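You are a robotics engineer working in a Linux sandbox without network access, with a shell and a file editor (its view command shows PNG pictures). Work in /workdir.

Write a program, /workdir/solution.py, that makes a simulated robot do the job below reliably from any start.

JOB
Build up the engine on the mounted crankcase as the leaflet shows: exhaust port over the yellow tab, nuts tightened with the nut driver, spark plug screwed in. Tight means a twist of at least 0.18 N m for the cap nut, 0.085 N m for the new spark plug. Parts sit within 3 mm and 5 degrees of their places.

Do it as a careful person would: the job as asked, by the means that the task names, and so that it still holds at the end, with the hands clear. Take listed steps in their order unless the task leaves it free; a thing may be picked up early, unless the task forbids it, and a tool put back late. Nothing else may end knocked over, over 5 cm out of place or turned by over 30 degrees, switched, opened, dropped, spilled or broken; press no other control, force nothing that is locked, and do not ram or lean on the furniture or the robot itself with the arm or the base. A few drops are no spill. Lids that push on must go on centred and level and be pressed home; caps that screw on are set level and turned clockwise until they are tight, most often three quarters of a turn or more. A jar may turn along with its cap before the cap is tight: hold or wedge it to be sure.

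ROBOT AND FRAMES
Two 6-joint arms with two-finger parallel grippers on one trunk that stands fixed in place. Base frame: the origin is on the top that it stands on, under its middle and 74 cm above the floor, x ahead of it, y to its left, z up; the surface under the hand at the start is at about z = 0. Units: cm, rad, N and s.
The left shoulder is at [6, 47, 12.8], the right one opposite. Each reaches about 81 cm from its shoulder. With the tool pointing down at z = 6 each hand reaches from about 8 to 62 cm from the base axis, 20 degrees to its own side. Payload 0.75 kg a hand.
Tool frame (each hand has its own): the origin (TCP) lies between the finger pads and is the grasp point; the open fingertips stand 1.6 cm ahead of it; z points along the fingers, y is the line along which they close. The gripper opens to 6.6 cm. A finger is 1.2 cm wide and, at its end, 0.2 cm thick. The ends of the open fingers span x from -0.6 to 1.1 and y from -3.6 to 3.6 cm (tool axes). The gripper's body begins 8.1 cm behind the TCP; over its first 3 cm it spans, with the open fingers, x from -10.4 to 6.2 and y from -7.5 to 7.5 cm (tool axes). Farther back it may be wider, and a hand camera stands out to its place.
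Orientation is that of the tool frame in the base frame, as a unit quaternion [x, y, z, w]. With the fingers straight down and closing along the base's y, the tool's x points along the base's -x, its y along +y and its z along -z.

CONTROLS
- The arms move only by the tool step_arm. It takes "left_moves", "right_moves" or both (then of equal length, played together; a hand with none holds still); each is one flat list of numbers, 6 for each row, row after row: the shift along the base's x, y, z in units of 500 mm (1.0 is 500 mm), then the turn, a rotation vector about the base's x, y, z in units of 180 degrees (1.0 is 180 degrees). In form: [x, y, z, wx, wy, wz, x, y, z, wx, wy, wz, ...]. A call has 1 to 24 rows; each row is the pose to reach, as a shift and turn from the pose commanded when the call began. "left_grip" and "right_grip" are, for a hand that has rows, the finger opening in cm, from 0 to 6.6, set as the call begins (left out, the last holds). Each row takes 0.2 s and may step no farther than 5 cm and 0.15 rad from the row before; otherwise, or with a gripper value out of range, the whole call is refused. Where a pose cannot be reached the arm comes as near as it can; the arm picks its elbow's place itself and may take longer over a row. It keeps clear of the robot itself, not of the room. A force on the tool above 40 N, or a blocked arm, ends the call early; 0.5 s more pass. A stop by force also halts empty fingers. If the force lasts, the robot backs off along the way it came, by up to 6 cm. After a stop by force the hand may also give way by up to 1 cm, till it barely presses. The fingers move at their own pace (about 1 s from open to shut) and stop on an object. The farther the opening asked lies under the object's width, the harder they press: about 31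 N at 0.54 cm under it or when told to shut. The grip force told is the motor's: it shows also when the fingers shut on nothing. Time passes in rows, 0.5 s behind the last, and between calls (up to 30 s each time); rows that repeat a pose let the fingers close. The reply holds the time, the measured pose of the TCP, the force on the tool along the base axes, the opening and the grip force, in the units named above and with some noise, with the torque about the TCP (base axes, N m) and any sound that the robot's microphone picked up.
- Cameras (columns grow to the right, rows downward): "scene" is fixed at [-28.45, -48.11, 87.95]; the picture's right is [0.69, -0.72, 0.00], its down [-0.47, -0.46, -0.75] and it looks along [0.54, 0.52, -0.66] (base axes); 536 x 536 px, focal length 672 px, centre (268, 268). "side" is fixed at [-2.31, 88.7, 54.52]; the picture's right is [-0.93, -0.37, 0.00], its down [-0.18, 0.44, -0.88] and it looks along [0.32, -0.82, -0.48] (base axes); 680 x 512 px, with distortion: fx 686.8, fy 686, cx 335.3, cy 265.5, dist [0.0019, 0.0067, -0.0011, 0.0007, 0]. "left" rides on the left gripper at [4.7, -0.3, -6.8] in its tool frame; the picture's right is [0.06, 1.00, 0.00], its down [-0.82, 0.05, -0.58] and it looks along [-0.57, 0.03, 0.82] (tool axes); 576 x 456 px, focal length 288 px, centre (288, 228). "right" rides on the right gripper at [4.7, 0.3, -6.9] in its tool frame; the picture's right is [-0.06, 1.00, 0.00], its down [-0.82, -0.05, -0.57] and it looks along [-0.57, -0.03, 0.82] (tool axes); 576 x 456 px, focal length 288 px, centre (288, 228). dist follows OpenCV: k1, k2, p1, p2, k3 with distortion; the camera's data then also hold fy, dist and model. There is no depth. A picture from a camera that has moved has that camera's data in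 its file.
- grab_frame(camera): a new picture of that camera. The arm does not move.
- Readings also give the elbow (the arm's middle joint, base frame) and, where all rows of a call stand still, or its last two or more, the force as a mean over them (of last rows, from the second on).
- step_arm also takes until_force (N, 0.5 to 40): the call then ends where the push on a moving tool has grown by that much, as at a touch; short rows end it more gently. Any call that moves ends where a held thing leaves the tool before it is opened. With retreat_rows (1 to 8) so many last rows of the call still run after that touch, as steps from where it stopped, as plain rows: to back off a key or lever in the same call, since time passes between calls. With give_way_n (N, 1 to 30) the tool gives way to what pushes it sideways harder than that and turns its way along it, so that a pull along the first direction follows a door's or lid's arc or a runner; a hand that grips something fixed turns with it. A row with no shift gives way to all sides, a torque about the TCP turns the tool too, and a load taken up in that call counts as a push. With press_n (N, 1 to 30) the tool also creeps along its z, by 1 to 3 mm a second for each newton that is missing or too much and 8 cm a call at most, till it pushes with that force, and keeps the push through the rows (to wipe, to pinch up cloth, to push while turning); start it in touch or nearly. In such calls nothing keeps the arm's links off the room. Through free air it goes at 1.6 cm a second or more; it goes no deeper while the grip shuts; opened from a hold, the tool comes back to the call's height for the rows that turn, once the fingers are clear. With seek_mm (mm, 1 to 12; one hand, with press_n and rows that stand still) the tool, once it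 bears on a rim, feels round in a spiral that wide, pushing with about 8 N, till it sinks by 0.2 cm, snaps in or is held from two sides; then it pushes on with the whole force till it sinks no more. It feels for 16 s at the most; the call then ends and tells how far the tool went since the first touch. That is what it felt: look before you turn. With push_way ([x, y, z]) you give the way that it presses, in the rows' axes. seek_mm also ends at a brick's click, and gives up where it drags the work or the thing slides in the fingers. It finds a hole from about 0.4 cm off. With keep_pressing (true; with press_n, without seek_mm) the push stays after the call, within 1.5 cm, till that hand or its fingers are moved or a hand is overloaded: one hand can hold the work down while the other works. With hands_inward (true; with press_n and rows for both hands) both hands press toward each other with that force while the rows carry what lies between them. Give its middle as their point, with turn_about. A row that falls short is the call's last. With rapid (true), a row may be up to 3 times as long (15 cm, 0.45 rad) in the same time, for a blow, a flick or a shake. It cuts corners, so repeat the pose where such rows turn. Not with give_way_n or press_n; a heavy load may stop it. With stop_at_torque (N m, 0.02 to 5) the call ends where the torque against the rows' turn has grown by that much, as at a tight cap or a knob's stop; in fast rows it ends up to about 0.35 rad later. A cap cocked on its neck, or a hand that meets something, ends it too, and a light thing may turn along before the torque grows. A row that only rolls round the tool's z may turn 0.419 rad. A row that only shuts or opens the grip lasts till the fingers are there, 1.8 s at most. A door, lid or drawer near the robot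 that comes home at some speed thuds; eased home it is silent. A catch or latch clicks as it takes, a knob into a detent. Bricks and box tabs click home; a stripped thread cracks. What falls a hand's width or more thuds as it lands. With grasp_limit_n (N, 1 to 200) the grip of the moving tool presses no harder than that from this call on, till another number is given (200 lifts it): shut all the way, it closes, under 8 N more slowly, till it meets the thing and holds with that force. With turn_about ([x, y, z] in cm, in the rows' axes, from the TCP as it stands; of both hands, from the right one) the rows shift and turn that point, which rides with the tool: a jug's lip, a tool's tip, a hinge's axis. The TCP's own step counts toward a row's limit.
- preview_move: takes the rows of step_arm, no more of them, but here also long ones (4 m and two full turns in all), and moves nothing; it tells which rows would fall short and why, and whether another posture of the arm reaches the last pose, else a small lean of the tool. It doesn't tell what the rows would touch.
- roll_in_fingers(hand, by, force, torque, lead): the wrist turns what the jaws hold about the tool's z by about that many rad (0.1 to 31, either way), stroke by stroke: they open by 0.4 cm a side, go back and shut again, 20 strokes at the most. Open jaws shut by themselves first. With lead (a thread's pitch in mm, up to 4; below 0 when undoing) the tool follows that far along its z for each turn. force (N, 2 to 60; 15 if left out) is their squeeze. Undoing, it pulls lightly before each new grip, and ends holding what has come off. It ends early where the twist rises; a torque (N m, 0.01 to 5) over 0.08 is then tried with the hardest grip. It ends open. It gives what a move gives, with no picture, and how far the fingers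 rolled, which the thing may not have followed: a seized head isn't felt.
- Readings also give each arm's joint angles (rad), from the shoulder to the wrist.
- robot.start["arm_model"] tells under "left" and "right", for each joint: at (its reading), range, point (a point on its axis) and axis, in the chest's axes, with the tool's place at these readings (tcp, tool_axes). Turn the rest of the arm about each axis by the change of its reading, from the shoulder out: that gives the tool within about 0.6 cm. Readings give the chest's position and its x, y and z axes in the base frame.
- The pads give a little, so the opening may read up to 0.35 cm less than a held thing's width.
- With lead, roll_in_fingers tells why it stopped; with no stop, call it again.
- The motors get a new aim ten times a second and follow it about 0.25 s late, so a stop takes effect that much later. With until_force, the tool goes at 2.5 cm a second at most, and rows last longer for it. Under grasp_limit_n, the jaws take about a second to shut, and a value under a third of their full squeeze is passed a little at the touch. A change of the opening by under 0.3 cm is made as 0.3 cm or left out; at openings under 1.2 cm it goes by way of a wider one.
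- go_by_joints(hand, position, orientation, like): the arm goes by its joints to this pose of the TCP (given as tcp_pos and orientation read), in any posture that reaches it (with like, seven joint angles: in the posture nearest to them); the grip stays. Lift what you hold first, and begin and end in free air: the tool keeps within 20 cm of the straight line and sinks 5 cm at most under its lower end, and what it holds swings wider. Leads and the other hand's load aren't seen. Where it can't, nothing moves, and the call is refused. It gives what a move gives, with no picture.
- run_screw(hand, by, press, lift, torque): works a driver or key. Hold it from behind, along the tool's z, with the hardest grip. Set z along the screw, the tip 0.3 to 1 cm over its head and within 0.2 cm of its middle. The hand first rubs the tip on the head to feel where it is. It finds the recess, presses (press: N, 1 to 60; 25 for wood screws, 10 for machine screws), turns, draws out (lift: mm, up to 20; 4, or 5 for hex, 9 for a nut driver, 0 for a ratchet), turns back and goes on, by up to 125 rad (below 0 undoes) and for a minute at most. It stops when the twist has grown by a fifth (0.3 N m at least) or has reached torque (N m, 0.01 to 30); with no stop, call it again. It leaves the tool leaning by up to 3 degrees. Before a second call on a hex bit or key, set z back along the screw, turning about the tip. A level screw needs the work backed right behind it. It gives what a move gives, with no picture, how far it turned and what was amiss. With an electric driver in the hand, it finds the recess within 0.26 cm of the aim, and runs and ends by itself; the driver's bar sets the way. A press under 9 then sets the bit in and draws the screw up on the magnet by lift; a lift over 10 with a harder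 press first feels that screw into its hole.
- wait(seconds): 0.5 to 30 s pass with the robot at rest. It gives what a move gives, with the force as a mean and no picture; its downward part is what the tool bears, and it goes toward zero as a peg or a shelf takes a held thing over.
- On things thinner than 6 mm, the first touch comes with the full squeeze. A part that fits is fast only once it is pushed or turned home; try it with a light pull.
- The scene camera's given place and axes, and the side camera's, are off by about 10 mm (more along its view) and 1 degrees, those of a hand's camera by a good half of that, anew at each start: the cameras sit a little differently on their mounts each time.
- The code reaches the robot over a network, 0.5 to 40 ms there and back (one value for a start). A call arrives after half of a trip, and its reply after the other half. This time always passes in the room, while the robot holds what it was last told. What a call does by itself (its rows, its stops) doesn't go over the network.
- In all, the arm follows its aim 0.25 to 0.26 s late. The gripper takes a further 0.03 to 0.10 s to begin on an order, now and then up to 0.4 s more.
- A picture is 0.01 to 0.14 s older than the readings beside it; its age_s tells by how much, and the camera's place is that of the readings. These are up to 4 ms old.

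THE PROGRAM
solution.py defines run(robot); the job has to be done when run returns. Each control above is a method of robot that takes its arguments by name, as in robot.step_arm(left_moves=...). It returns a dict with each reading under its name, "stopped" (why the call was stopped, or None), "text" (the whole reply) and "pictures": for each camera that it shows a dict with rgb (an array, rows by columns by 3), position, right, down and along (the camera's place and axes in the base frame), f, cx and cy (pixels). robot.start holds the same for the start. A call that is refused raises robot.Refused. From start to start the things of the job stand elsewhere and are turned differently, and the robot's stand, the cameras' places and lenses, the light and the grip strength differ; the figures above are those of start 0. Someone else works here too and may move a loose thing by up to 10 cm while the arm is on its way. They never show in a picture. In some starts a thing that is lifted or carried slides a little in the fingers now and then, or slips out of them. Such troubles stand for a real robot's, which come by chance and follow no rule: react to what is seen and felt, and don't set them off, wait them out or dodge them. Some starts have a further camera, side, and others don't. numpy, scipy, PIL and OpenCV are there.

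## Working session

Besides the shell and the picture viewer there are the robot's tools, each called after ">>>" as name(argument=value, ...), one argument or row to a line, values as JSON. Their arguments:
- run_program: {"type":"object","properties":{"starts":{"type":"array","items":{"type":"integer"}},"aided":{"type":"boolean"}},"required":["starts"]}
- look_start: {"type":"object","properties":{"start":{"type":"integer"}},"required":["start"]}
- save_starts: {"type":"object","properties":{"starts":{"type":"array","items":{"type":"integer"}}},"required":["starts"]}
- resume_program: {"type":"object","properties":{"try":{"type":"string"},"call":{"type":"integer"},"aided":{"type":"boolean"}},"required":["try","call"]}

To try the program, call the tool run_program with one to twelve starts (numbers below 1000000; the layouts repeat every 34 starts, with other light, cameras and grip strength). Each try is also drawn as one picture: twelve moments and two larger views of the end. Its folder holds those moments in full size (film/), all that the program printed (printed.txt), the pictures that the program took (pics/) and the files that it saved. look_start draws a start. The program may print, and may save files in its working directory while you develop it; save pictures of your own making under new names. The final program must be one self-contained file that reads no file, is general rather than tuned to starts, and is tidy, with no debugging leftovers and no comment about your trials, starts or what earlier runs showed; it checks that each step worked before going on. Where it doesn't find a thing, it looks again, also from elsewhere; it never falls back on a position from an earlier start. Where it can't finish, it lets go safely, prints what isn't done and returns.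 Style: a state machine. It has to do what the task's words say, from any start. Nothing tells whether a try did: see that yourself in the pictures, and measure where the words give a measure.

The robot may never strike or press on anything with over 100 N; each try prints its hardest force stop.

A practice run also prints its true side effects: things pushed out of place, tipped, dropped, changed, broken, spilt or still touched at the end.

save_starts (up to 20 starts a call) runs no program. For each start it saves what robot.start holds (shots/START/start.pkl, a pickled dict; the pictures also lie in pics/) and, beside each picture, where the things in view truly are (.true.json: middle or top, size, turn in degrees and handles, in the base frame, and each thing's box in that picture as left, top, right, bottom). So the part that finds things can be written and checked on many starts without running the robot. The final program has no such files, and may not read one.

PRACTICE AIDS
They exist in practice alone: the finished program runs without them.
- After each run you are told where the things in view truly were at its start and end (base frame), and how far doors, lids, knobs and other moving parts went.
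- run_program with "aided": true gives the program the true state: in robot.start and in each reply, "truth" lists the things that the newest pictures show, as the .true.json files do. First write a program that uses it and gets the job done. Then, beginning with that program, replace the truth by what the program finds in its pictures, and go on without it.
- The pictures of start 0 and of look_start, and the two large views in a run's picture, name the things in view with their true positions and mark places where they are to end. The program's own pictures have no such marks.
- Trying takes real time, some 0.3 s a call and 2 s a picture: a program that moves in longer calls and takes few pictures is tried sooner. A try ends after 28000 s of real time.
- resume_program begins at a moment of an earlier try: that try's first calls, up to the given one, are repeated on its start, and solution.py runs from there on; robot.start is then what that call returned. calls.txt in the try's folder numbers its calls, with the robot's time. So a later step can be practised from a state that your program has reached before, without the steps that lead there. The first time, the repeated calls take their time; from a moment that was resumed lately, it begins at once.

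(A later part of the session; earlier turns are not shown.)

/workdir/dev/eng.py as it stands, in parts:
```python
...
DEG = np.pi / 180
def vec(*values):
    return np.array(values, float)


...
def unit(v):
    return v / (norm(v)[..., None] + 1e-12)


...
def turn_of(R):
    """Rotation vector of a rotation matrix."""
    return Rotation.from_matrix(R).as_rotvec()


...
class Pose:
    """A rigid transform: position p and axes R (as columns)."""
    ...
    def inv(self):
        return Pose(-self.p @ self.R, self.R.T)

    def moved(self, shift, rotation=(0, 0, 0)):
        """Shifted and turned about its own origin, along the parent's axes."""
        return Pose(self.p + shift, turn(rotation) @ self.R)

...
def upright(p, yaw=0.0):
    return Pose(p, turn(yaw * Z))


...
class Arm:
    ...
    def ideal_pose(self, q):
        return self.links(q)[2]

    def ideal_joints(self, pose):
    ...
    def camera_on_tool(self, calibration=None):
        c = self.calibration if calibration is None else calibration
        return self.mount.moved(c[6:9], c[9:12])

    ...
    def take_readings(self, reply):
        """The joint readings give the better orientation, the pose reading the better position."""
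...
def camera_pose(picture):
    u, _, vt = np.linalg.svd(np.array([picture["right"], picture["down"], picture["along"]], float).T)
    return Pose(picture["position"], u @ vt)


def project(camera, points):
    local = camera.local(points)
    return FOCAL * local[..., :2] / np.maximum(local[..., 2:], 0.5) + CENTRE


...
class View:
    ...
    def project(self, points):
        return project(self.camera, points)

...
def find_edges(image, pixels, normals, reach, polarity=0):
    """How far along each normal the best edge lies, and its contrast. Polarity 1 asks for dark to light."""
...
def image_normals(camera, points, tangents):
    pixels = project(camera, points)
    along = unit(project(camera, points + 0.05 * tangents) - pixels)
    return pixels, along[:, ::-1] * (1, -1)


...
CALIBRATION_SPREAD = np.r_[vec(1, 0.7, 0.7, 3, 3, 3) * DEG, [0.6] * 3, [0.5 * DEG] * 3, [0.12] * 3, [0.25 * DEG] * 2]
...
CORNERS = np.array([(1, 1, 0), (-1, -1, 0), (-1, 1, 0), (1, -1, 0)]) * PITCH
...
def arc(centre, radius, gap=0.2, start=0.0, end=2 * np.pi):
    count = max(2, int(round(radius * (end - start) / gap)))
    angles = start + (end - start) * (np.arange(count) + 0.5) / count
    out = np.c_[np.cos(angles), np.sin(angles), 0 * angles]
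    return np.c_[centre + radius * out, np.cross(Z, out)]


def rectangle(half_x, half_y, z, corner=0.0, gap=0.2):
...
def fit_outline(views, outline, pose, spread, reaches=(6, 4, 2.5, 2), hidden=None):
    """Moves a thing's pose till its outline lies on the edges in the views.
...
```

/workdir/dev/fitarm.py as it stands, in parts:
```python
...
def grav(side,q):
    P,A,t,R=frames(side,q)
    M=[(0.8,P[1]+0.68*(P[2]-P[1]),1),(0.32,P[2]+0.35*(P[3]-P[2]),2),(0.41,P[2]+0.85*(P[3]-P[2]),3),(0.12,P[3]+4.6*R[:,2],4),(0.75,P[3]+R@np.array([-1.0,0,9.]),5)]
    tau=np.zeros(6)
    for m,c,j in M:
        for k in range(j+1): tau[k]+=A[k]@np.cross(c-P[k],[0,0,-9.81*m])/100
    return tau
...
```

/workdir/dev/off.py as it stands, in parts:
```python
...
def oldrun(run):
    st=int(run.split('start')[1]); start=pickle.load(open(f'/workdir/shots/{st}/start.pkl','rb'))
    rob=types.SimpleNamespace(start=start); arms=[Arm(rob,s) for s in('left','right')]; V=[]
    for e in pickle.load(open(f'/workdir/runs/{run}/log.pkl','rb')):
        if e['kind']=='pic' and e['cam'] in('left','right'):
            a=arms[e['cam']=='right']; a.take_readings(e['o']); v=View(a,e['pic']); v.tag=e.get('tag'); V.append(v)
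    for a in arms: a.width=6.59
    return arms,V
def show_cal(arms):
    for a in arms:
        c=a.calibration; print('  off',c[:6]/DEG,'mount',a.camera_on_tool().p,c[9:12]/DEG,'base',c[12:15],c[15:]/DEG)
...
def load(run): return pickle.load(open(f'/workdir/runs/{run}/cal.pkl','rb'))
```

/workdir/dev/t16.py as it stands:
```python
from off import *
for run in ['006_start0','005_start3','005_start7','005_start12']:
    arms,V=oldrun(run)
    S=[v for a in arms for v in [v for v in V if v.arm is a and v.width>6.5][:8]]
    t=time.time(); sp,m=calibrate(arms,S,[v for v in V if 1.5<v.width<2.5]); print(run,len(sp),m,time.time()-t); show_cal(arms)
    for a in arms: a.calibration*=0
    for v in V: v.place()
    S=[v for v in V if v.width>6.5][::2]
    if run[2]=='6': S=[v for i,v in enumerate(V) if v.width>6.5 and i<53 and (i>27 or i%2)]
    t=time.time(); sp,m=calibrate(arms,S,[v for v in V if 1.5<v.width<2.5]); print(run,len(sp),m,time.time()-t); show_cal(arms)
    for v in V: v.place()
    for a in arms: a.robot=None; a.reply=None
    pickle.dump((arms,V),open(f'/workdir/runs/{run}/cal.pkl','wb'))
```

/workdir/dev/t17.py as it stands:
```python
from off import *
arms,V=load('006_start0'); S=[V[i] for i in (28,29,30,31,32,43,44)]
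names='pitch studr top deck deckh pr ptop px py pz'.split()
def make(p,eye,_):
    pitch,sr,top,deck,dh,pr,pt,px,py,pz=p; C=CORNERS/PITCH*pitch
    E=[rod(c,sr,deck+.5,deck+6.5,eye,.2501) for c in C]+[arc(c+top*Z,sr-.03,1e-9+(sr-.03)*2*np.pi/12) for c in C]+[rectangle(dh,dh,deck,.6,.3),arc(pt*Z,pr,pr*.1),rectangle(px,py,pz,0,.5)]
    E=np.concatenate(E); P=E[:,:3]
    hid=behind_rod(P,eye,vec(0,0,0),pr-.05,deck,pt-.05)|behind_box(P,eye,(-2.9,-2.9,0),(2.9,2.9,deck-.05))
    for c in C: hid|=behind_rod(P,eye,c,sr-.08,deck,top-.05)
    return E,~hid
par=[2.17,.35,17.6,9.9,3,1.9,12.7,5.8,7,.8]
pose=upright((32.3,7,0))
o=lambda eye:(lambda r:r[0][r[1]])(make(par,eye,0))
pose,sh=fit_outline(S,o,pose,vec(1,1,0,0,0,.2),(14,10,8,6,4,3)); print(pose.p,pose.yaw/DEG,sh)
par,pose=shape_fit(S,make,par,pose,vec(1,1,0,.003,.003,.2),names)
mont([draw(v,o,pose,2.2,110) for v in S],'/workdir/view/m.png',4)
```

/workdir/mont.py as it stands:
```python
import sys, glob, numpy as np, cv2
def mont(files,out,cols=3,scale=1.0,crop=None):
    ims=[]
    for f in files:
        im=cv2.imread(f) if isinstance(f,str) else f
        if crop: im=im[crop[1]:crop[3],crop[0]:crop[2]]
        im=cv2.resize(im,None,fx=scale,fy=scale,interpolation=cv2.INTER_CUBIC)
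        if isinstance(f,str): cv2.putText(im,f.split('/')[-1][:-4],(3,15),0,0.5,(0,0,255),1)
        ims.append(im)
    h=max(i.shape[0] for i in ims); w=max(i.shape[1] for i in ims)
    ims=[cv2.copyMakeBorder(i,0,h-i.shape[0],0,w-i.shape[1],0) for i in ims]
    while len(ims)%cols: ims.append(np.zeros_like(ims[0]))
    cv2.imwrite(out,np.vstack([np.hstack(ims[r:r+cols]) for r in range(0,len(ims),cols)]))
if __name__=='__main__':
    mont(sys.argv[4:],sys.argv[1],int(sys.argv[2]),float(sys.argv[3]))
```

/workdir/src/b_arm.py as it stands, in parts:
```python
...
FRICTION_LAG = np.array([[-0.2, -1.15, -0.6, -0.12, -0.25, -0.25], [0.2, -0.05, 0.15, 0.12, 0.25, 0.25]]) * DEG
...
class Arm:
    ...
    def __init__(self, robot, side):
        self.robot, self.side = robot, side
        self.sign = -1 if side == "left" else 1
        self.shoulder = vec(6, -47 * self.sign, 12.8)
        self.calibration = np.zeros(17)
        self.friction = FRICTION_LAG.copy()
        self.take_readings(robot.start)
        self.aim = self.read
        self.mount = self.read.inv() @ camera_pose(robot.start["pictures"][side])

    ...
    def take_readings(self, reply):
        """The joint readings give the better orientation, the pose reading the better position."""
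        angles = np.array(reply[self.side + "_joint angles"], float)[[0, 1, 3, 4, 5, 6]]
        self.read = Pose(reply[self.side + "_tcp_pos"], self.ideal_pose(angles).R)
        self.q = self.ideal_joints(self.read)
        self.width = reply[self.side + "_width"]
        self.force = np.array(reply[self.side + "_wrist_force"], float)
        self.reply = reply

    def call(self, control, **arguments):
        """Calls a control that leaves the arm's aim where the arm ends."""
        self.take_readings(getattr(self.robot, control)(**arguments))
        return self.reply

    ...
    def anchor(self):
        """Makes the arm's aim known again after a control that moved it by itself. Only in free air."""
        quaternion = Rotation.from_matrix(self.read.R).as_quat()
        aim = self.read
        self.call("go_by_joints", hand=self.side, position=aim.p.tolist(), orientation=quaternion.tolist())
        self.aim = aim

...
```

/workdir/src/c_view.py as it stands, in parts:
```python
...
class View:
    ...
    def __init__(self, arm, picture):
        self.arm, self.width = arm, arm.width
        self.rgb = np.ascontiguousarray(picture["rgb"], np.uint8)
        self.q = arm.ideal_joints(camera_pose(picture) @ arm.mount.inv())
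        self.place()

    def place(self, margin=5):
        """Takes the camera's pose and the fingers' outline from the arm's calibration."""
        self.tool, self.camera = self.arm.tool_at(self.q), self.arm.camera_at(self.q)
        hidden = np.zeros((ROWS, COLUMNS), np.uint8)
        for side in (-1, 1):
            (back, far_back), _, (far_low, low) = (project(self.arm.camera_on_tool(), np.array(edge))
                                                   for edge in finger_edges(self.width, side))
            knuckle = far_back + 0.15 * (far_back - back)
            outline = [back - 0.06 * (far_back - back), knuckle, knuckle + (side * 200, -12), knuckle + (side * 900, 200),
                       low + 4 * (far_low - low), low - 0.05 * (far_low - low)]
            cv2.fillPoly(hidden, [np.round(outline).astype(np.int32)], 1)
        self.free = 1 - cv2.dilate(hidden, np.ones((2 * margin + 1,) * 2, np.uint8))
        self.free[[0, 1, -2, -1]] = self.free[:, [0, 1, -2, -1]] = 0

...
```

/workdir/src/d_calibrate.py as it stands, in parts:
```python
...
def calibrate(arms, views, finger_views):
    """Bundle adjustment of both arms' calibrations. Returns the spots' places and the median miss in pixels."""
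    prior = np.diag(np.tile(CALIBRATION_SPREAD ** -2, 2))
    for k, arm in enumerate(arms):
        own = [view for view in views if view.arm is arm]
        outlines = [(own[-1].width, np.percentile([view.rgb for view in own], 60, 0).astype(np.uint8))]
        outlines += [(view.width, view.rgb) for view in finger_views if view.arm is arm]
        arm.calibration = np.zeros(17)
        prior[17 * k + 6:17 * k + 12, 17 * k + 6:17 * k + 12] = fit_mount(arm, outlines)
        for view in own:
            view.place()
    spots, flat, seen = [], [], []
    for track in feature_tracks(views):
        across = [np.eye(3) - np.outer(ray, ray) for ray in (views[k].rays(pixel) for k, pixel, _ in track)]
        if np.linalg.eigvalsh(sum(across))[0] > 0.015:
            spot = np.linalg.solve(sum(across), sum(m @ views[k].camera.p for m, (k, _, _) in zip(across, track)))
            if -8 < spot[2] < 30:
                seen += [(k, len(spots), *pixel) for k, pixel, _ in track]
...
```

View /workdir/view/m.png

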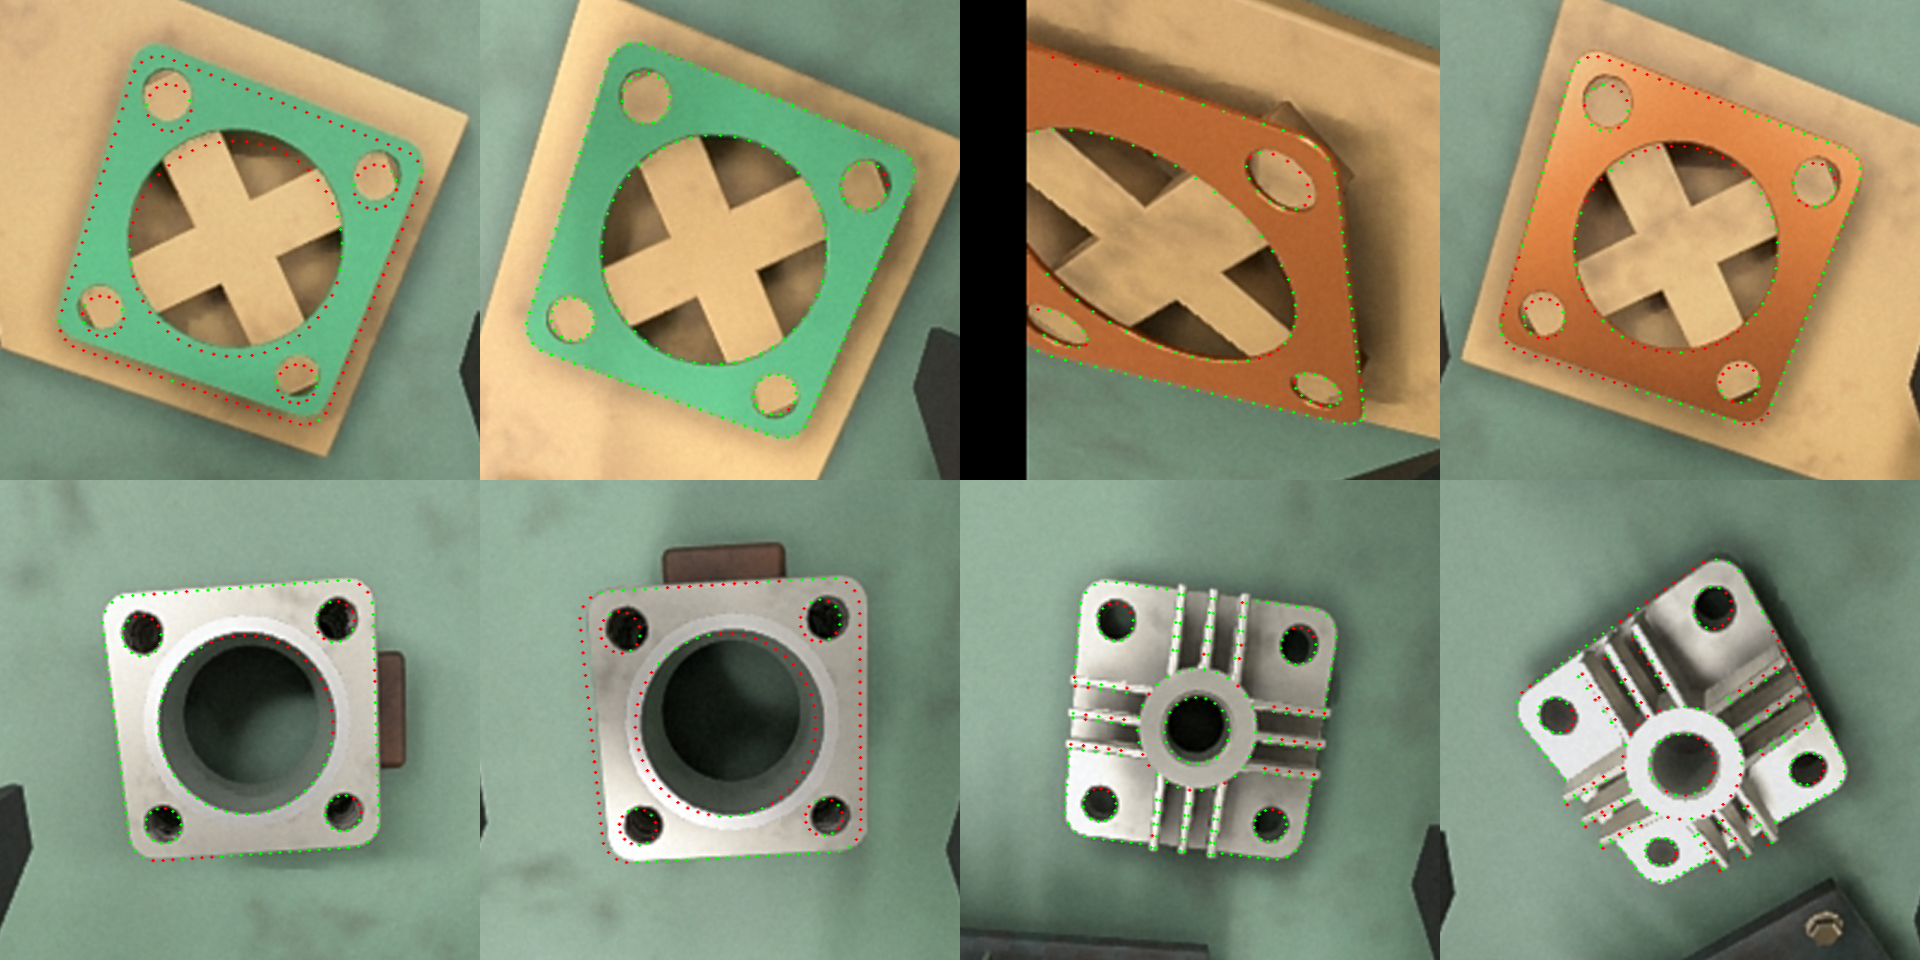

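```bash
cd /workdir/dev; cat > t19.py <<'E'
from off import *
from fitarm import grav
arms,V=load('006_start0')
log=pickle.load(open('/workdir/runs/006_start0/log.pkl','rb')); E=[e for e in log if e['kind']=='pic' and e['cam'] in('left','right')]
def plate(h,z,br): return lambda eye: np.concatenate([rectangle(h,h,z,.6),arc(z*Z,br)]+[arc(k+z*Z,.43) for k in CORNERS])
for o,idx,p,yaw in[(plate(2.97,1.7,2.16),(35,36,38,0,1,2,3),(42.1,44.8,0),-106),(plate(3,5.4,2.03),(39,40,41,42,0,1,2,3,4,5,6),(21.9,28.87,0),-172.3)]:
  for i in idx:
    v=V[i]; e=E[i]; a=v.arm; a.take_readings(e['o'])
    pose,sh=fit_outline([v],o,upright(p,yaw*DEG),vec(1,1,0,0,0,.1),(8,6,4,3,2)); pose2,sh2=fit_outline([v],o,pose,vec(1,1,1,0,0,.1),(4,3,2,2))
    print(i,pose.p[:2]-p[:2],round(sh,2),pose2.p-p,round(pose2.yaw/DEG-yaw,2),'moved',a.ideal_pose(v.q).p-a.read.p,'age',e['pic']['age_s'],'q',v.q/DEG,'tau',grav(a.side,v.q)[1:])
E
python3 t19.py
```

```text
35 [-0.21 -0.02] 0.64 [-0.2  -0.   -0.21] -0.11 moved [-0.   -0.    0.07] age 0.033 q [ 2.37 22.17 91.37  1.4  86.6   1.9 ] tau [ 6.96  3.41 -0.01 -0.18  0.  ]
36 [-0.01 -0.  ] 0.45 [-0.    0.02 -0.24] -0.15 moved [0.23 0.06 0.02] age 0.023 q [ 16.    12.16 108.26 -19.5   68.84 -65.14] tau [ 5.86  3.3   0.13 -0.1   0.  ]
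38 [-0.21 -0.11] 0.86 [-0.2   0.05 -0.2 ] 0.06 moved [-0.04 -0.02  0.03] age 0.037 q [14.91 20.   94.6   5.02 84.75 13.49] tau [ 6.73  3.39 -0.04 -0.17 -0.  ]
0 [-0.07 -0.04] 0.88 [ 0.14  0.08 -0.43] -0.32 moved [ 0.16  0.04 -0.02] age 0.042 q [ 33.05  -7.29  94.29   2.94  96.8  -23.34] tau [ 4.38  3.93 -0.07  0.02  0.01]
1 [0. 0.] 0.0 [0. 0. 0.] 0.0 moved [-0.05 -0.17  0.07] age 0.031 q [ 64.2   12.14  78.69  16.96  73.72 112.98] tau [ 6.64  4.08 -0.14  0.16  0.01]
2 [-0.19 -0.07] 0.96 [-0.08  0.02 -0.21] 0.16 moved [-0.04 -0.16  0.08] age 0.021 q [ 13.08 -13.52 110.23  31.69  92.99  51.05] tau [ 3.57  3.82 -0.33 -0.08  0.01]
3 [0. 0.] 0.0 [0. 0. 0.] 0.0 moved [-0.02 -0.01  0.05] age 0.047 q [ 50.82  28.25  51.52   8.43 116.35  57.22] tau [ 7.79  3.69 -0.03 -0.16 -0.01]
39 [-0.05  0.03] 1.0 [-0.05  0.03 -0.02] -0.25 moved [-0.03 -0.01  0.08] age 0.046 q [ 35.57  -7.69 119.19  11.41  84.42  32.67] tau [ 3.91  3.51 -0.09 -0.14  0.  ]
40 [0.14 0.07] 0.96 [ 0.14  0.06 -0.04] -0.29 moved [0.23 0.07 0.04] age 0.035 q [ 58.23  -4.57 117.65  -9.65  85.64 -29.06] tau [ 4.19  3.43  0.08 -0.17  0.  ]
41 [0.14 0.02] 0.94 [ 0.13 -0.11 -0.1 ] -0.22 moved [ 0.22 -0.03 -0.04] age 0.027 q [ 14.37 -32.72 144.82  27.24  64.66 -86.75] tau [ 1.36  3.71 -0.33  0.01  0.  ]
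42 [ 0.17 -0.07] 0.99 [ 0.14 -0.09 -0.07] -0.22 moved [ 0.31 -0.1  -0.04] age 0.018 q [  32.98  -17.33  128.37   10.39   73.12 -110.34] tau [ 2.91  3.59 -0.18 -0.08  0.  ]
0 [0.16 0.02] 1.0 [ 0.12 -0.01 -0.15] -0.22 moved [ 0.16  0.04 -0.02] age 0.042 q [ 33.05  -7.29  94.29   2.94  96.8  -23.34] tau [ 4.38  3.93 -0.07  0.02  0.01]
1 [-0.04  0.  ] 1.0 [-0.05 -0.07  0.07] -0.4 moved [-0.05 -0.17  0.07] age 0.031 q [ 64.2   12.14  78.69  16.96  73.72 112.98] tau [ 6.64  4.08 -0.14  0.16  0.01]
2 [ 0.   -0.11] 1.0 [-0.03 -0.13 -0.12] -0.07 moved [-0.04 -0.16  0.08] age 0.021 q [ 13.08 -13.52 110.23  31.69  92.99  51.05] tau [ 3.57  3.82 -0.33 -0.08  0.01]
3 [-0.   -0.03] 1.0 [-0.05  0.09 -0.16] -0.19 moved [-0.02 -0.01  0.05] age 0.047 q [ 50.82  28.25  51.52   8.43 116.35  57.22] tau [ 7.79  3.69 -0.03 -0.16 -0.01]
4 [ 0. -0.] 1.0 [ 0.04  0.1  -0.19] -0.09 moved [0.02 0.05 0.03] age 0.039 q [ 62.78   9.21  74.51  17.63 105.67  44.17] tau [ 6.08  3.83 -0.16 -0.06  0.01]
5 [0.02 0.02] 1.0 [ 0.03  0.1  -0.15] -0.12 moved [-0.03  0.02  0.02] age 0.032 q [54.21  8.42 79.89 -0.83 99.63 49.55] tau [ 6.03  3.86  0.07 -0.05 -0.01]
6 [0. 0.] 0.0 [0. 0. 0.] 0.0 moved [0.15 0.09 0.04] age 0.022 q [ 62.2   16.25  62.25 -11.09 113.53 -13.09] tau [ 6.73  3.76  0.11 -0.08 -0.01]
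```

```bash
cd /workdir/dev; cat > t20.py <<'E'
from off import *
arms,V=load('006_start0')
log=pickle.load(open('/workdir/runs/006_start0/log.pkl','rb'))
prev={};k=0
for e in log:
    if e['kind']=='move':
        a=arms[e['side']=='right']; a.take_readings(e['o']); d=a.q-prev.get(a.side,a.q); prev[a.side]=a.q.copy(); dd=d if abs(d).max()>.02 else dd
    elif e['cam']=='left':
        a=arms[0]; a.take_readings(e['o']); m=a.read.inv()@camera_pose(e['pic']); q=a.ideal_joints(camera_pose(e['pic'])@a.mount.inv())
        print(m.p,turn_of(m.R@a.mount.R.T)/DEG,'dq',(q-a.q)/DEG,'last',np.round(dd/DEG),np.round(a.q[5]/DEG))
print(a.mount.p)
E
python3 t20.py
```

```text
Traceback (most recent call last):
  File "/workdir/dev/t20.py", line 7, in <module>
    a=arms[e['side']=='right']; a.take_readings(e['o']); d=a.q-prev.get(a.side,a.q); prev[a.side]=a.q.copy(); dd=d if abs(d).max()>.02 else dd
                                                                                                                                            ^^
NameError: name 'dd' is not defined. Did you mean: 'd'?
```

```bash
cd /workdir/dev; sed -i 's/prev={};k=0/prev={};dd=np.zeros(6)/' t20.py; python3 t20.py | head -32
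```

```text
[ 4.52 -0.23 -6.93] [-0.14  0.04  0.1 ] dq [-0.13  0.2  -0.18 -0.15 -0.02 -0.26] last [ 27.  21.  -9.   3.  -9. -29.] -23.0
[ 4.75 -0.46 -6.93] [ 0.04 -0.01 -0.03] dq [ 0.17  0.25 -0.48 -0.09  0.14  0.28] last [ 31.  19. -15.  14. -23. 136.] 113.0
[ 4.72 -0.49 -6.91] [ 0.02 -0.    0.06] dq [ 0.33 -0.03 -0.12  0.07 -0.07  0.29] last [-51. -25.  31.  15.  19. -62.] 51.0
[ 4.61 -0.38 -6.98] [0.05 0.09 0.02] dq [-0.01  0.01 -0.11  0.11  0.11  0.03] last [ 38.  42. -59. -23.  23.   6.] 57.0
[ 4.58 -0.34 -6.97] [-0.03  0.1  -0.  ] dq [-0.07 -0.   -0.03  0.04  0.14 -0.04] last [ 12. -19.  23.   9. -11. -13.] 44.0
[ 4.59 -0.36 -6.96] [-0.04  0.14  0.1 ] dq [-0.03  0.02 -0.05  0.08  0.15 -0.11] last [ -9.  -1.   5. -19.  -6.   5.] 50.0
[ 4.6  -0.2  -6.95] [0.01 0.19 0.08] dq [-0.22  0.14 -0.26 -0.09  0.26 -0.35] last [  8.   8. -17. -10.  14. -62.] -13.0
[ 4.74 -0.43 -6.97] [0.17 0.01 0.03] dq [ 0.22 -0.04 -0.2   0.14 -0.07  0.3 ] last [-30. -27.  41.  42.  -9.  87.] 74.0
[ 4.67 -0.44 -6.95] [-0.01  0.07  0.03] dq [ 0.1   0.29 -0.59  0.12  0.27  0.18] last [ 21.  46. -72. -16.  12.  12.] 86.0
[ 4.52 -0.29 -6.92] [-0.1   0.06  0.1 ] dq [-0.14  0.15 -0.07 -0.11 -0.02 -0.25] last [-20. -61.  81. -12. -22. -92.] -6.0
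[ 4.64 -0.4  -6.98] [0.1  0.02 0.02] dq [ 0.01 -0.06 -0.06  0.13  0.1   0.06] last [-11.  17. -10.   9.  19.  31.] 25.0
[ 4.64 -0.37 -6.99] [0.06 0.05 0.12] dq [-0.02 -0.04 -0.08  0.08  0.16 -0.07] last [-11.  17. -10.   9.  19.  31.] 25.0
[ 4.62 -0.39 -7.  ] [0.03 0.15 0.1 ] dq [-0.    0.02 -0.13  0.1   0.22 -0.04] last [-11.  17. -10.   9.  19.  31.] 25.0
[ 4.63 -0.38 -7.02] [ 0.08  0.06 -0.04] dq [-0.04 -0.02 -0.17  0.1   0.21  0.08] last [-11.  17. -10.   9.  19.  31.] 25.0
[ 4.51 -0.27 -6.92] [-0.07  0.08  0.1 ] dq [-0.14  0.16 -0.22 -0.06  0.16 -0.25] last [ 51.  49. -46.   0.  -3.   7.] 13.0
[ 4.59 -0.16 -6.94] [-0.06  0.17  0.05] dq [-0.19  0.37 -0.58 -0.15  0.32 -0.28] last [ -2.   2.  -3.   0.   2. -48.] -35.0
[ 4.75 -0.13 -6.93] [0.03 0.2  0.01] dq [-0.22  0.86 -1.5  -0.27  0.67 -0.43] last [  5.   9. -15. -10.   9. -43.] -78.0
[ 4.55 -0.14 -6.89] [-0.09  0.11  0.09] dq [-0.11  0.42 -0.42 -0.13  0.02 -0.13] last [-0. -0.  7.  1. -7. -4.] -64.0
[ 4.53 -0.21 -6.79] [-0.13  0.21  0.07] dq [-0.3   0.43 -0.19  0.06 -0.02 -0.37] last [ -0.   0.  11.   2. -12.  -3.] -15.0
[ 4.63 -0.17 -6.98] [ 0.03  0.15 -0.  ] dq [-0.2   0.26 -0.51 -0.13  0.33 -0.24] last [  0.   2.  19.   1. -22.   5.] -39.0
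[ 4.71 -0.12 -6.94] [0.05 0.25 0.03] dq [-0.1   0.5  -0.7  -0.26  0.25 -0.05] last [ -0.   2.  18.   0. -22.  -1.] -90.0
[ 4.6  -0.39 -7.  ] [ 0.03  0.06 -0.04] dq [-0.01 -0.02 -0.1   0.03  0.18  0.03] last [-16.  36. -15.   1.  -1. -16.] 2.0
[ 4.62 -0.15 -6.96] [0.02 0.21 0.08] dq [-0.09  0.37 -0.54 -0.19  0.25 -0.15] last [ 14. -10.  17. -21. -18. -67.] -65.0
[ 4.55 -0.42 -6.86] [-0.13  0.08  0.11] dq [ 0.16  0.19 -0.09 -0.31 -0.02  0.29] last [-12. -19.  23.  18. -33.  69.] 4.0
[ 4.62 -0.4  -6.96] [0.01 0.09 0.05] dq [ 0.02 -0.03  0.    0.03  0.11 -0.03] last [ 11.  27. -38.   7.  49.   9.] 14.0
[ 4.62 -0.4  -7.  ] [-0.05  0.07 -0.02] dq [ 0.04 -0.04 -0.11  0.01  0.22  0.09] last [-1. 15.  1. 12. -0. -4.] 33.0
[ 4.63 -0.15 -6.96] [0.08 0.18 0.  ] dq [-0.41  0.22 -0.28 -0.15  0.19 -0.39] last [ 23.   3.  -1. -21.   1. -61.] -29.0
[ 4.55 -0.17 -6.9 ] [-0.14  0.18  0.15] dq [ 0.12  0.46 -0.25 -0.16 -0.37 -0.06] last [-44. -28.  27.  37. -20. -58.] -87.0
[ 4.73 -0.1  -6.94] [0.08 0.19 0.05] dq [-0.04  0.65 -0.51 -0.21 -0.12 -0.05] last [ 19.  15. -16. -17.   8. -24.] -110.0Traceback (most recent call last):
  File "/workdir/dev/t20.py", line 8, in <module>
    elif e['cam']=='left':
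         ~^^^^^^^
KeyError: 'cam'
```

```bash
cd /workdir/dev; cat > t20.py <<'E'
from off import *
np.set_printoptions(precision=3)
for run in ['006_start0','005_start0','005_start3','005_start7','005_start12']:
  arms,V=load(run if run!='005_start0' else '006_start0')
  log=pickle.load(open(f'/workdir/runs/{run}/log.pkl','rb'))
  for a in arms:
    A=[];b=[];d=[];c=[];W=[]
    for e in log:
        if e['kind']=='pic' and e['cam']==a.side:
            a.take_readings(e['o']); cam=camera_pose(e['pic']); j=a.ideal_pose(np.array(e['o'][a.side+'_joint angles'])[[0,1,3,4,5,6]])
            A.append(np.c_[a.read.R,np.eye(3)]); b.append(cam.p-a.read.p); d.append(a.read.p-j.p); c.append(cam.p-j.p); W.append(turn_of(cam.R@(j.R@a.mount.R).T))
    A=np.concatenate(A); x=np.linalg.lstsq(A,np.concatenate(b),rcond=None)[0]; y=np.linalg.lstsq(A,np.concatenate(c),rcond=None)[0]
    print(run,a.side,x,'res',(A@x-np.concatenate(b)).reshape(-1,3).std(0),'| vs joints',y[3:],'| read-fk',np.mean(d,0),np.std(d,0),'rot',np.std(W,0)/DEG)
E
python3 t20.py
```

```text
006_start0 left [ 4.705 -0.285 -6.84   0.135 -0.111  0.097] res [0.013 0.012 0.016] | vs joints [ 0.104 -0.077  0.104] | read-fk [-0.037  0.025 -0.006] [0.024 0.021 0.026] rot [0.111 0.087 0.052]
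006_start0 right [ 4.701  0.299 -6.841  0.161  0.07   0.003] res [0.023 0.019 0.02 ] | vs joints [ 0.126  0.053 -0.013] | read-fk [-0.028 -0.033  0.   ] [0.034 0.024 0.033] rot [0.066 0.048 0.055]
005_start0 left [ 4.709 -0.285 -6.839  0.133 -0.105  0.092] res [0.018 0.018 0.018] | vs joints [ 0.101 -0.078  0.125] | read-fk [-0.028  0.024  0.004] [0.022 0.019 0.041] rot [0.08  0.063 0.054]
005_start0 right [ 4.714  0.276 -6.84   0.156  0.084 -0.005] res [0.021 0.014 0.016] | vs joints [0.137 0.047 0.013] | read-fk [-0.016 -0.037  0.012] [0.03  0.022 0.039] rot [0.057 0.069 0.053]
005_start3 left [ 4.703 -0.279 -6.841 -0.132  0.056  0.067] res [0.014 0.013 0.013] | vs joints [-0.169  0.089  0.082] | read-fk [-0.03   0.024  0.001] [0.02  0.02  0.025] rot [0.078 0.127 0.042]
005_start3 right [ 4.572  0.276 -6.639 -0.095 -0.092  0.009] res [0.016 0.016 0.012] | vs joints [-0.128 -0.126  0.021] | read-fk [-0.024 -0.033 -0.006] [0.025 0.022 0.024] rot [0.065 0.07  0.055]
005_start7 left [ 4.714 -0.294 -6.85  -0.104  0.126  0.07 ] res [0.013 0.016 0.017] | vs joints [-0.137  0.146  0.094] | read-fk [-0.025  0.028 -0.002] [0.026 0.022 0.029] rot [0.063 0.072 0.057]
005_start7 right [ 4.701  0.286 -6.823 -0.151 -0.052  0.019] res [0.02  0.015 0.013] | vs joints [-0.173 -0.075 -0.001] | read-fk [-0.018 -0.035 -0.016] [0.025 0.022 0.035] rot [0.081 0.06  0.057]
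005_start12 left [ 4.702 -0.282 -6.834  0.09  -0.094  0.074] res [0.017 0.014 0.015] | vs joints [ 0.067 -0.059  0.122] | read-fk [-0.016  0.029  0.003] [0.022 0.022 0.028] rot [0.063 0.05  0.047]
005_start12 right [ 4.709  0.287 -6.835  0.12   0.043  0.01 ] res [0.016 0.012 0.013] | vs joints [0.094 0.021 0.012] | read-fk [-0.017 -0.03   0.005] [0.027 0.018 0.025] rot [0.059 0.109 0.053]
```

```bash
cd /workdir/src; python3 - <<'E'
import pickle,numpy as np
S=set()
for s in range(34):
    st=pickle.load(open(f'/workdir/shots/{s}/start.pkl','rb'))
    for c in('left','right'):
        p=st['pictures'][c]; S.add((p['f'],p['cx'],p['cy'],p['rgb'].shape,tuple(sorted(p))))
print(S)
s=open('b_arm.py').read()
s=s.replace('''        self.friction = FRICTION_LAG.copy()
''','''        self.bias = np.zeros(3)
        self.friction = FRICTION_LAG.copy()
''')
s=s.replace('''Pose(reply[self.side + "_tcp_pos"], self''','''Pose(reply[self.side + "_tcp_pos"] + self.bias, self''')
s=s.replace("position=aim.p.tolist()","position=(aim.p - self.bias).tolist()")
s=s.replace('''    def call(self''','''    def learn_bias(self, views):
        """Parts the camera's given place on the tool from a constant offset in the pose readings."""
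        rates = np.concatenate([np.c_[view.read.R, np.eye(3)] for view in views])
        found = np.linalg.lstsq(rates, np.concatenate([view.given.p - view.read.p for view in views]), rcond=None)[0]
        self.mount = Pose(found[:3], Rotation.from_matrix([view.read.R.T @ view.given.R for view in views]).mean().as_matrix())
        self.aim, self.bias = self.aim.moved(found[3:] - self.bias), found[3:]
        self.take_readings(self.reply)

    def call(self''')
open('b_arm.py','w').write(s)
s=open('c_view.py').read()
s=s.replace('''        self.q = arm.ideal_joints(camera_pose(picture) @ arm.mount.inv())
''','''        self.read, self.given = arm.read.moved(-arm.bias), camera_pose(picture)
''')
s=s.replace('''        self.tool, self.camera =''','''        self.q = self.arm.ideal_joints(self.given @ self.arm.mount.inv())
        self.tool, self.camera =''')
open('c_view.py','w').write(s)
s=open('d_calibrate.py').read()
s=s.replace('''        arm.calibration = np.zeros(17)
''','''        arm.calibration = np.zeros(17)
        arm.learn_bias(own)
''')
open('d_calibrate.py','w').write(s)
E
cd ..; python3 build.py; cd dev; sed -i 's/a.robot=None; a.reply=None/a.robot=None/' t16.py; python3 t16.py; python3 t19.py | cut -c1-100; python3 t17.py; python3 t18.py
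```

```text
{(288.0, 288.0, 228.0, (456, 576, 3), ('age_s', 'along', 'cx', 'cy', 'down', 'f', 'position', 'rgb', 'right'))}
006_start0 646 0.19728136368810606 6.972684860229492
  off [ 0.13 -0.45 -0.46 -0.09  0.26  0.53] mount [ 5.28 -0.26 -6.61] [ 0.11  0.21 -0.23] base [ 0.    0.01 -0.16] [-0.11  0.78]
  off [ 0.52  0.16 -0.12 -2.25  0.17  0.72] mount [ 4.93  0.1  -7.17] [-0.25  0.23  0.46] base [-0.   -0.01  0.2 ] [-0.14  0.07]
006_start0 748 0.21332949939503984 34.39276170730591
  off [ 0.24 -0.33 -0.52 -0.08  0.3   0.55] mount [ 5.27 -0.26 -6.62] [ 0.13  0.23 -0.21] base [ 0.   -0.04 -0.18] [-0.12  0.57]
  off [ 0.47 -0.32  0.03 -2.21  0.33  0.87] mount [ 4.94  0.08 -7.17] [-0.33  0.18  0.41] base [-0.    0.04  0.03] [-0.27  0.19]
005_start3 475 0.19039225596404946 5.707006216049194
  off [ 0.68  0.23  0.26  0.29 -3.15 -2.25] mount [ 5.39 -0.42 -6.84] [-0.1   0.51 -0.67] base [-0.01 -0.01  0.07] [ 0.22 -0.32]
  off [-0.67 -0.47 -0.2  -0.14  1.23  2.31] mount [ 5.7   0.23 -7.78] [0.21 0.01 0.67] base [0.01 0.01 0.03] [0.08 0.59]
005_start3 839 0.22751936435324635 13.568946599960327
  off [ 0.61  0.13  0.41  0.37 -3.24 -2.33] mount [ 5.4  -0.44 -6.83] [-0.15  0.49 -0.71] base [-0.01 -0.04  0.13] [ 0.28 -0.3 ]
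  off [-0.72 -0.56 -0.22 -0.11  1.28  2.28] mount [ 5.71  0.22 -7.79] [ 0.22 -0.02  0.65] base [ 0.01  0.04 -0.05] [0.08 0.68]
005_start7 769 0.17977874690511966 6.0109169483184814
  off [-0.    0.06 -0.15  0.01  0.35  6.  ] mount [ 5.27  0.32 -6.78] [0.58 0.19 0.71] base [-0.01  0.18  0.09] [ 0.19 -0.01]
  off [-1.17  0.38 -1.26  4.16  1.56 -0.59] mount [ 4.96 -0.11 -7.33] [-0.03  0.05 -0.09] base [ 0.01 -0.18 -0.2 ] [0.47 0.15]
005_start7 1291 0.194546585389291 13.471578359603882
  off [-0.02 -0.01 -0.04  0.06  0.27  6.01] mount [ 5.27  0.31 -6.78] [0.55 0.16 0.72] base [-0.01  0.14  0.03] [ 0.22 -0.05]
  off [-1.23  0.19 -1.13  4.18  1.48 -0.68] mount [ 4.96 -0.11 -7.33] [-0.02  0.03 -0.07] base [ 0.01 -0.14 -0.15] [0.36 0.27]
005_start12 953 0.1893405994241324 5.445554971694946
  off [ 0.38 -0.35 -0.27 -1.45  1.5   1.98] mount [ 4.64 -0.37 -6.58] [-0.25  0.16 -0.14] base [-0.01  0.11 -0.2 ] [-0.04  0.44]
  off [-0.76 -0.29  0.03  2.67  0.73 -0.87] mount [ 5.19  0.3  -6.59] [-0.08  0.12  0.71] base [ 0.01 -0.11 -0.04] [0.11 0.19]
005_start12 1514 0.21890228420266952 14.88223910331726
  off [ 0.38 -0.35 -0.38 -1.46  1.5   1.99] mount [ 4.64 -0.37 -6.59] [-0.26  0.19 -0.14] base [-0.01  0.13 -0.11] [0.09 0.48]
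  off [-0.79 -0.3  -0.    2.66  0.73 -0.87] mount [ 5.2   0.29 -6.6 ] [-0.09  0.1   0.7 ] base [ 0.01 -0.13  0.02] [0.07 0.22]
35 [-0.02 -0.16] 0.58 [-0.02 -0.14 -0.22] -0.04 moved [0.03 0.01 0.02] age 0.033 q [ 2.48 22.36 90.9
36 [-0.05 -0.2 ] 0.45 [-0.05 -0.17 -0.24] -0.04 moved [-0.    0.01 -0.02] age 0.023 q [ 16.22  12.02
38 [-0.04 -0.25] 0.88 [-0.02 -0.1  -0.18] 0.13 moved [-0.01 -0.   -0.02] age 0.037 q [14.99 20.21 94
0 [-0.03 -0.13] 0.94 [ 0.1  -0.05 -0.28] -0.25 moved [ 0.03 -0.02 -0.02] age 0.042 q [ 33.27  -7.17 
1 [0. 0.] 0.0 [0. 0. 0.] 0.0 moved [-0.01  0.02  0.02] age 0.031 q [ 63.99  12.18  78.51  16.88  73.
2 [-0.09 -0.16] 0.96 [ 0.08 -0.02 -0.32] 0.08 moved [ 0.02 -0.01  0.01] age 0.021 q [ 12.95 -13.25 1
3 [0. 0.] 0.0 [0. 0. 0.] 0.0 moved [ 0.01  0.   -0.  ] age 0.047 q [ 50.77  28.74  50.62   8.33 116.
39 [ 0.12 -0.12] 1.0 [ 0.12 -0.12 -0.06] -0.19 moved [0.   0.01 0.03] age 0.046 q [ 35.58  -7.45 118
40 [ 0.09 -0.13] 0.94 [ 0.1  -0.14 -0.09] -0.21 moved [-0.    0.01 -0.02] age 0.035 q [ 58.5   -4.5 
41 [ 0.09 -0.19] 0.99 [ 0.09 -0.26 -0.05] -0.16 moved [-0.01 -0.    0.01] age 0.027 q [ 14.61 -33.03
42 [ 0.07 -0.15] 1.0 [ 0.05 -0.17 -0.07] -0.15 moved [ 0.02  0.01 -0.01] age 0.018 q [  33.09  -17.6
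0 [ 0.16 -0.13] 1.0 [ 0.12 -0.16 -0.15] -0.12 moved [ 0.03 -0.02 -0.02] age 0.042 q [ 33.27  -7.17  
1 [ 0.1  -0.08] 1.0 [ 0.09 -0.1   0.02] -0.45 moved [-0.01  0.02  0.02] age 0.031 q [ 63.99  12.18  
2 [ 0.14 -0.14] 1.0 [ 0.11 -0.15 -0.13] -0.14 moved [ 0.02 -0.01  0.01] age 0.021 q [ 12.95 -13.25 1
3 [ 0.1  -0.11] 1.0 [ 0.06 -0.03 -0.11] -0.11 moved [ 0.01  0.   -0.  ] age 0.047 q [ 50.77  28.74  
4 [ 0.11 -0.11] 1.0 [ 0.13 -0.03 -0.13] -0.12 moved [ 0.    0.01 -0.01] age 0.039 q [ 62.76   9.55  
5 [ 0.1 -0.1] 1.0 [ 0.1  -0.05 -0.08] -0.01 moved [-0.02  0.01 -0.  ] age 0.032 q [54.19  8.72 79.32
6 [0. 0.] 0.0 [0. 0. 0.] 0.0 moved [-0.04  0.02 -0.01] age 0.022 q [ 62.36  16.51  61.75 -11.04 113.
[32.19  6.77 -0.  ] -0.12878629017556126 0.6684701442718506
pose [32.24  6.8  -0.  ] [ 0.07 -0.27 -0.21] share 0.77 {'pitch': 2.146, 'studr': 0.341, 'top': 17.592, 'deck': 9.797, 'deckh': 2.984, 'pr': 2.005, 'ptop': 12.518, 'px': 5.729, 'py': 6.975, 'pz': 0.813}
green 0.6708301396130427
pose [42.06 44.66 -0.  ] [   0.08   -0.06 -106.02] share 0.97 {0: 2.931, 1: 0.518, 2: 0.427, 3: 2.123, 4: 2.118, 5: 1.664}
copper 0.7875748634839258
pose [39.39 35.44 -0.  ] [  -0.      0.01 -105.99] share 0.94 {0: 2.952, 1: 0.569, 2: 0.423, 3: 2.124, 4: 2.025, 5: 1.673}
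barrel 0.34513519905830525
pose [21.88 29.67 -0.  ] [  -0.12   -0.   -172.48] share 0.4 {0: 2.971, 1: 0.035, 2: 0.539, 3: 2.185, 4: 2.091, 5: 5.447}
head 0.7867173445808349
pose [37.17 19.7  -0.  ] [ 0.03 -0.06 -3.12] share 0.86 {0: 2.997, 1: 0.664, 2: 0.421, 3: 2.147, 4: 1.324, 5: 1.243, 6: 2.535, 7: 0.725, 8: 0.605, 9: 0.006}
```

```bash
cd /workdir/dev; cat > t21.py <<'E'
import off,eng
from off import *
from scipy.optimize import least_squares
np.set_printoptions(precision=3)
fm=eng.fit_mount
def weak(arm,o): fm(arm,o); return np.diag(CALIBRATION_SPREAD[6:12]**-2.)
eng.fit_mount=weak
data=[];mounts=[]
for run in ['006_start0','005_start3','005_start7','005_start12']:
    arms,V=oldrun(run); S=[v for v in V if v.width>6.5][::2]
    if run[2]=='6': S=[v for i,v in enumerate(V) if v.width>6.5 and i<53 and (i>27 or i%2)]
    sp,m=calibrate(arms,S,[]); print(run,len(sp),m); show_cal(arms)
    for a in arms:
        mounts.append(a.camera_on_tool()); own=[v for v in V if v.arm is a]
        data.append((len(mounts)-1,np.mean([v.width for v in own if v.width>6.5]),np.percentile([v.rgb for v in own if v.width>6.5],55,0).astype(np.uint8)))
        data+=[(len(mounts)-1,v.width,v.rgb) for v in own if 1<v.width<6]
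pickle.dump((data,mounts),open('/tmp/fing.pkl','wb'))
E
python3 t21.py; cat > t22.py <<'E'
from off import *
from scipy.optimize import least_squares
np.set_printoptions(precision=3)
data,mounts=pickle.load(open('/tmp/fing.pkl','rb'))
def segs(s,w):
    xa,xb,zt,dl,t,k1,k2,k3,k4=s; out=[]
    for m in(1,-1):
        y=w/2+dl; A=vec(xa,m*y,zt);B=vec(xb,m*y,zt);A2=vec(xa,m*(y+t),zt); d1=vec(k1,m*k2,-1); d2=vec(-k3,m*k4,-1)
        out+=[(A2+.15*d1,A2+3.0*d1,m,20),(B+(A-B)*.2,A+(B-A)*.15,m,10),(B+4.5*d2,B+.2*d2,m,20)]
    return out
def mt(x,i):
    d=x[9+6*i:15+6*i]; return upright((0,0,0),d[5])@mounts[i].moved(d[:3],[d[3],d[4],0])
x0=np.r_[.851,-.157,1.61,-.015,.111,.218,.399,.368,.103]; x=np.r_[x0,np.zeros(6*len(mounts))]
for rng in (8,6,3,2,2):
    obs=[]
    for i,w,g in data:
        cam=mt(x,i)
        for k,(a,b,m,n) in enumerate(segs(x[:9],w)):
            uv,nr=image_normals(cam,np.linspace(a,b,n),unit(b-a)); nr*=np.sign(((uv-project(cam,vec(.3,m*(w/2+.6),-.4)))*nr).sum(1))[:,None]
            o,c=find_edges(g,uv,nr,rng,1); obs.append((i,w,k,(uv+o[:,None]*nr)[c>20]))
    def res(x):
        out=[]
        for i,w,k,e in obs:
            a,b,m,n=segs(x[:9],w)[k]; uv=project(mt(x,i),np.array([a,b])); t=unit(uv[1]-uv[0]); out.append((e-uv[0])@[t[1],-t[0]])
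        return np.r_[np.concatenate(out),(x[9:].reshape(-1,6)/[.05,.05,.1,.002,.002,.03]).ravel()*1.0,(x[4]-.111)*100]
    r=least_squares(res,x,loss='soft_l1',f_scale=.5,max_nfev=12); x=r.x
print(x[:9],np.median(np.abs(r.fun)))
print(np.c_[x[9:].reshape(-1,6)[:,:3],x[9:].reshape(-1,6)[:,3:]/DEG])
E
python3 t22.py
```

```text
006_start0 757 0.21317795730860828
  off [ 0.212 -0.303 -0.514 -0.083  0.281  0.296] mount [ 5.313 -0.272 -6.631] [ 0.144  0.18  -0.462] base [ 0.002 -0.024 -0.204] [-0.163  0.564]
  off [ 0.485 -0.161 -0.111 -2.214  0.406  0.69 ] mount [ 4.975  0.135 -7.231] [-0.301  0.168  0.607] base [-0.002  0.024 -0.034] [-0.239  0.081]
005_start3 847 0.22382406008475939
  off [ 0.607  0.089  0.431  0.369 -3.243 -2.516] mount [ 5.377 -0.429 -6.882] [-0.109  0.531 -0.885] base [-0.012 -0.048  0.106] [ 0.328 -0.328]
  off [-0.73  -0.538 -0.219 -0.122  1.288  2.079] mount [ 5.691  0.221 -7.823] [0.189 0.017 0.847] base [ 0.012  0.048 -0.08 ] [0.097 0.652]
005_start7 1294 0.19220376740992695
  off [-0.016  0.039 -0.009  0.061  0.256  5.609] mount [ 5.291  0.255 -6.87 ] [0.521 0.17  0.304] base [-0.011  0.149 -0.023] [ 0.169 -0.059]
  off [-1.225  0.211 -1.12   4.173  1.474 -0.723] mount [ 4.987 -0.093 -7.337] [-0.004 -0.003 -0.03 ] base [ 0.011 -0.149 -0.159] [0.384 0.278]
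005_start12 1511 0.2125813872703818
  off [ 0.374 -0.35  -0.337 -1.452  1.48   1.744] mount [ 4.658 -0.393 -6.637] [-0.269  0.186 -0.383] base [-0.01   0.123 -0.132] [0.095 0.476]
  off [-0.782 -0.298 -0.     2.65   0.726 -1.103] mount [ 5.226  0.32  -6.603] [-0.088  0.064  0.939] base [ 0.01  -0.123  0.019] [0.067 0.248]
[ 0.854 -0.161  1.602 -0.002  0.113  0.191  0.467  0.36   0.1  ] 0.0900103783884549
[[-0.01  -0.019 -0.02  -0.076 -0.008  0.197]
 [-0.015 -0.016  0.021  0.095  0.016 -0.083]
 [ 0.035 -0.026  0.007 -0.052  0.001  0.204]
 [ 0.031  0.019 -0.006  0.025  0.002 -0.209]
 [ 0.002 -0.     0.055 -0.101  0.01   0.307]
 [-0.008 -0.003 -0.031  0.024 -0.009 -0.018]
 [-0.005 -0.006  0.008 -0.067  0.003  0.222]
 [-0.008  0.008 -0.022  0.083 -0.013 -0.195]]
```

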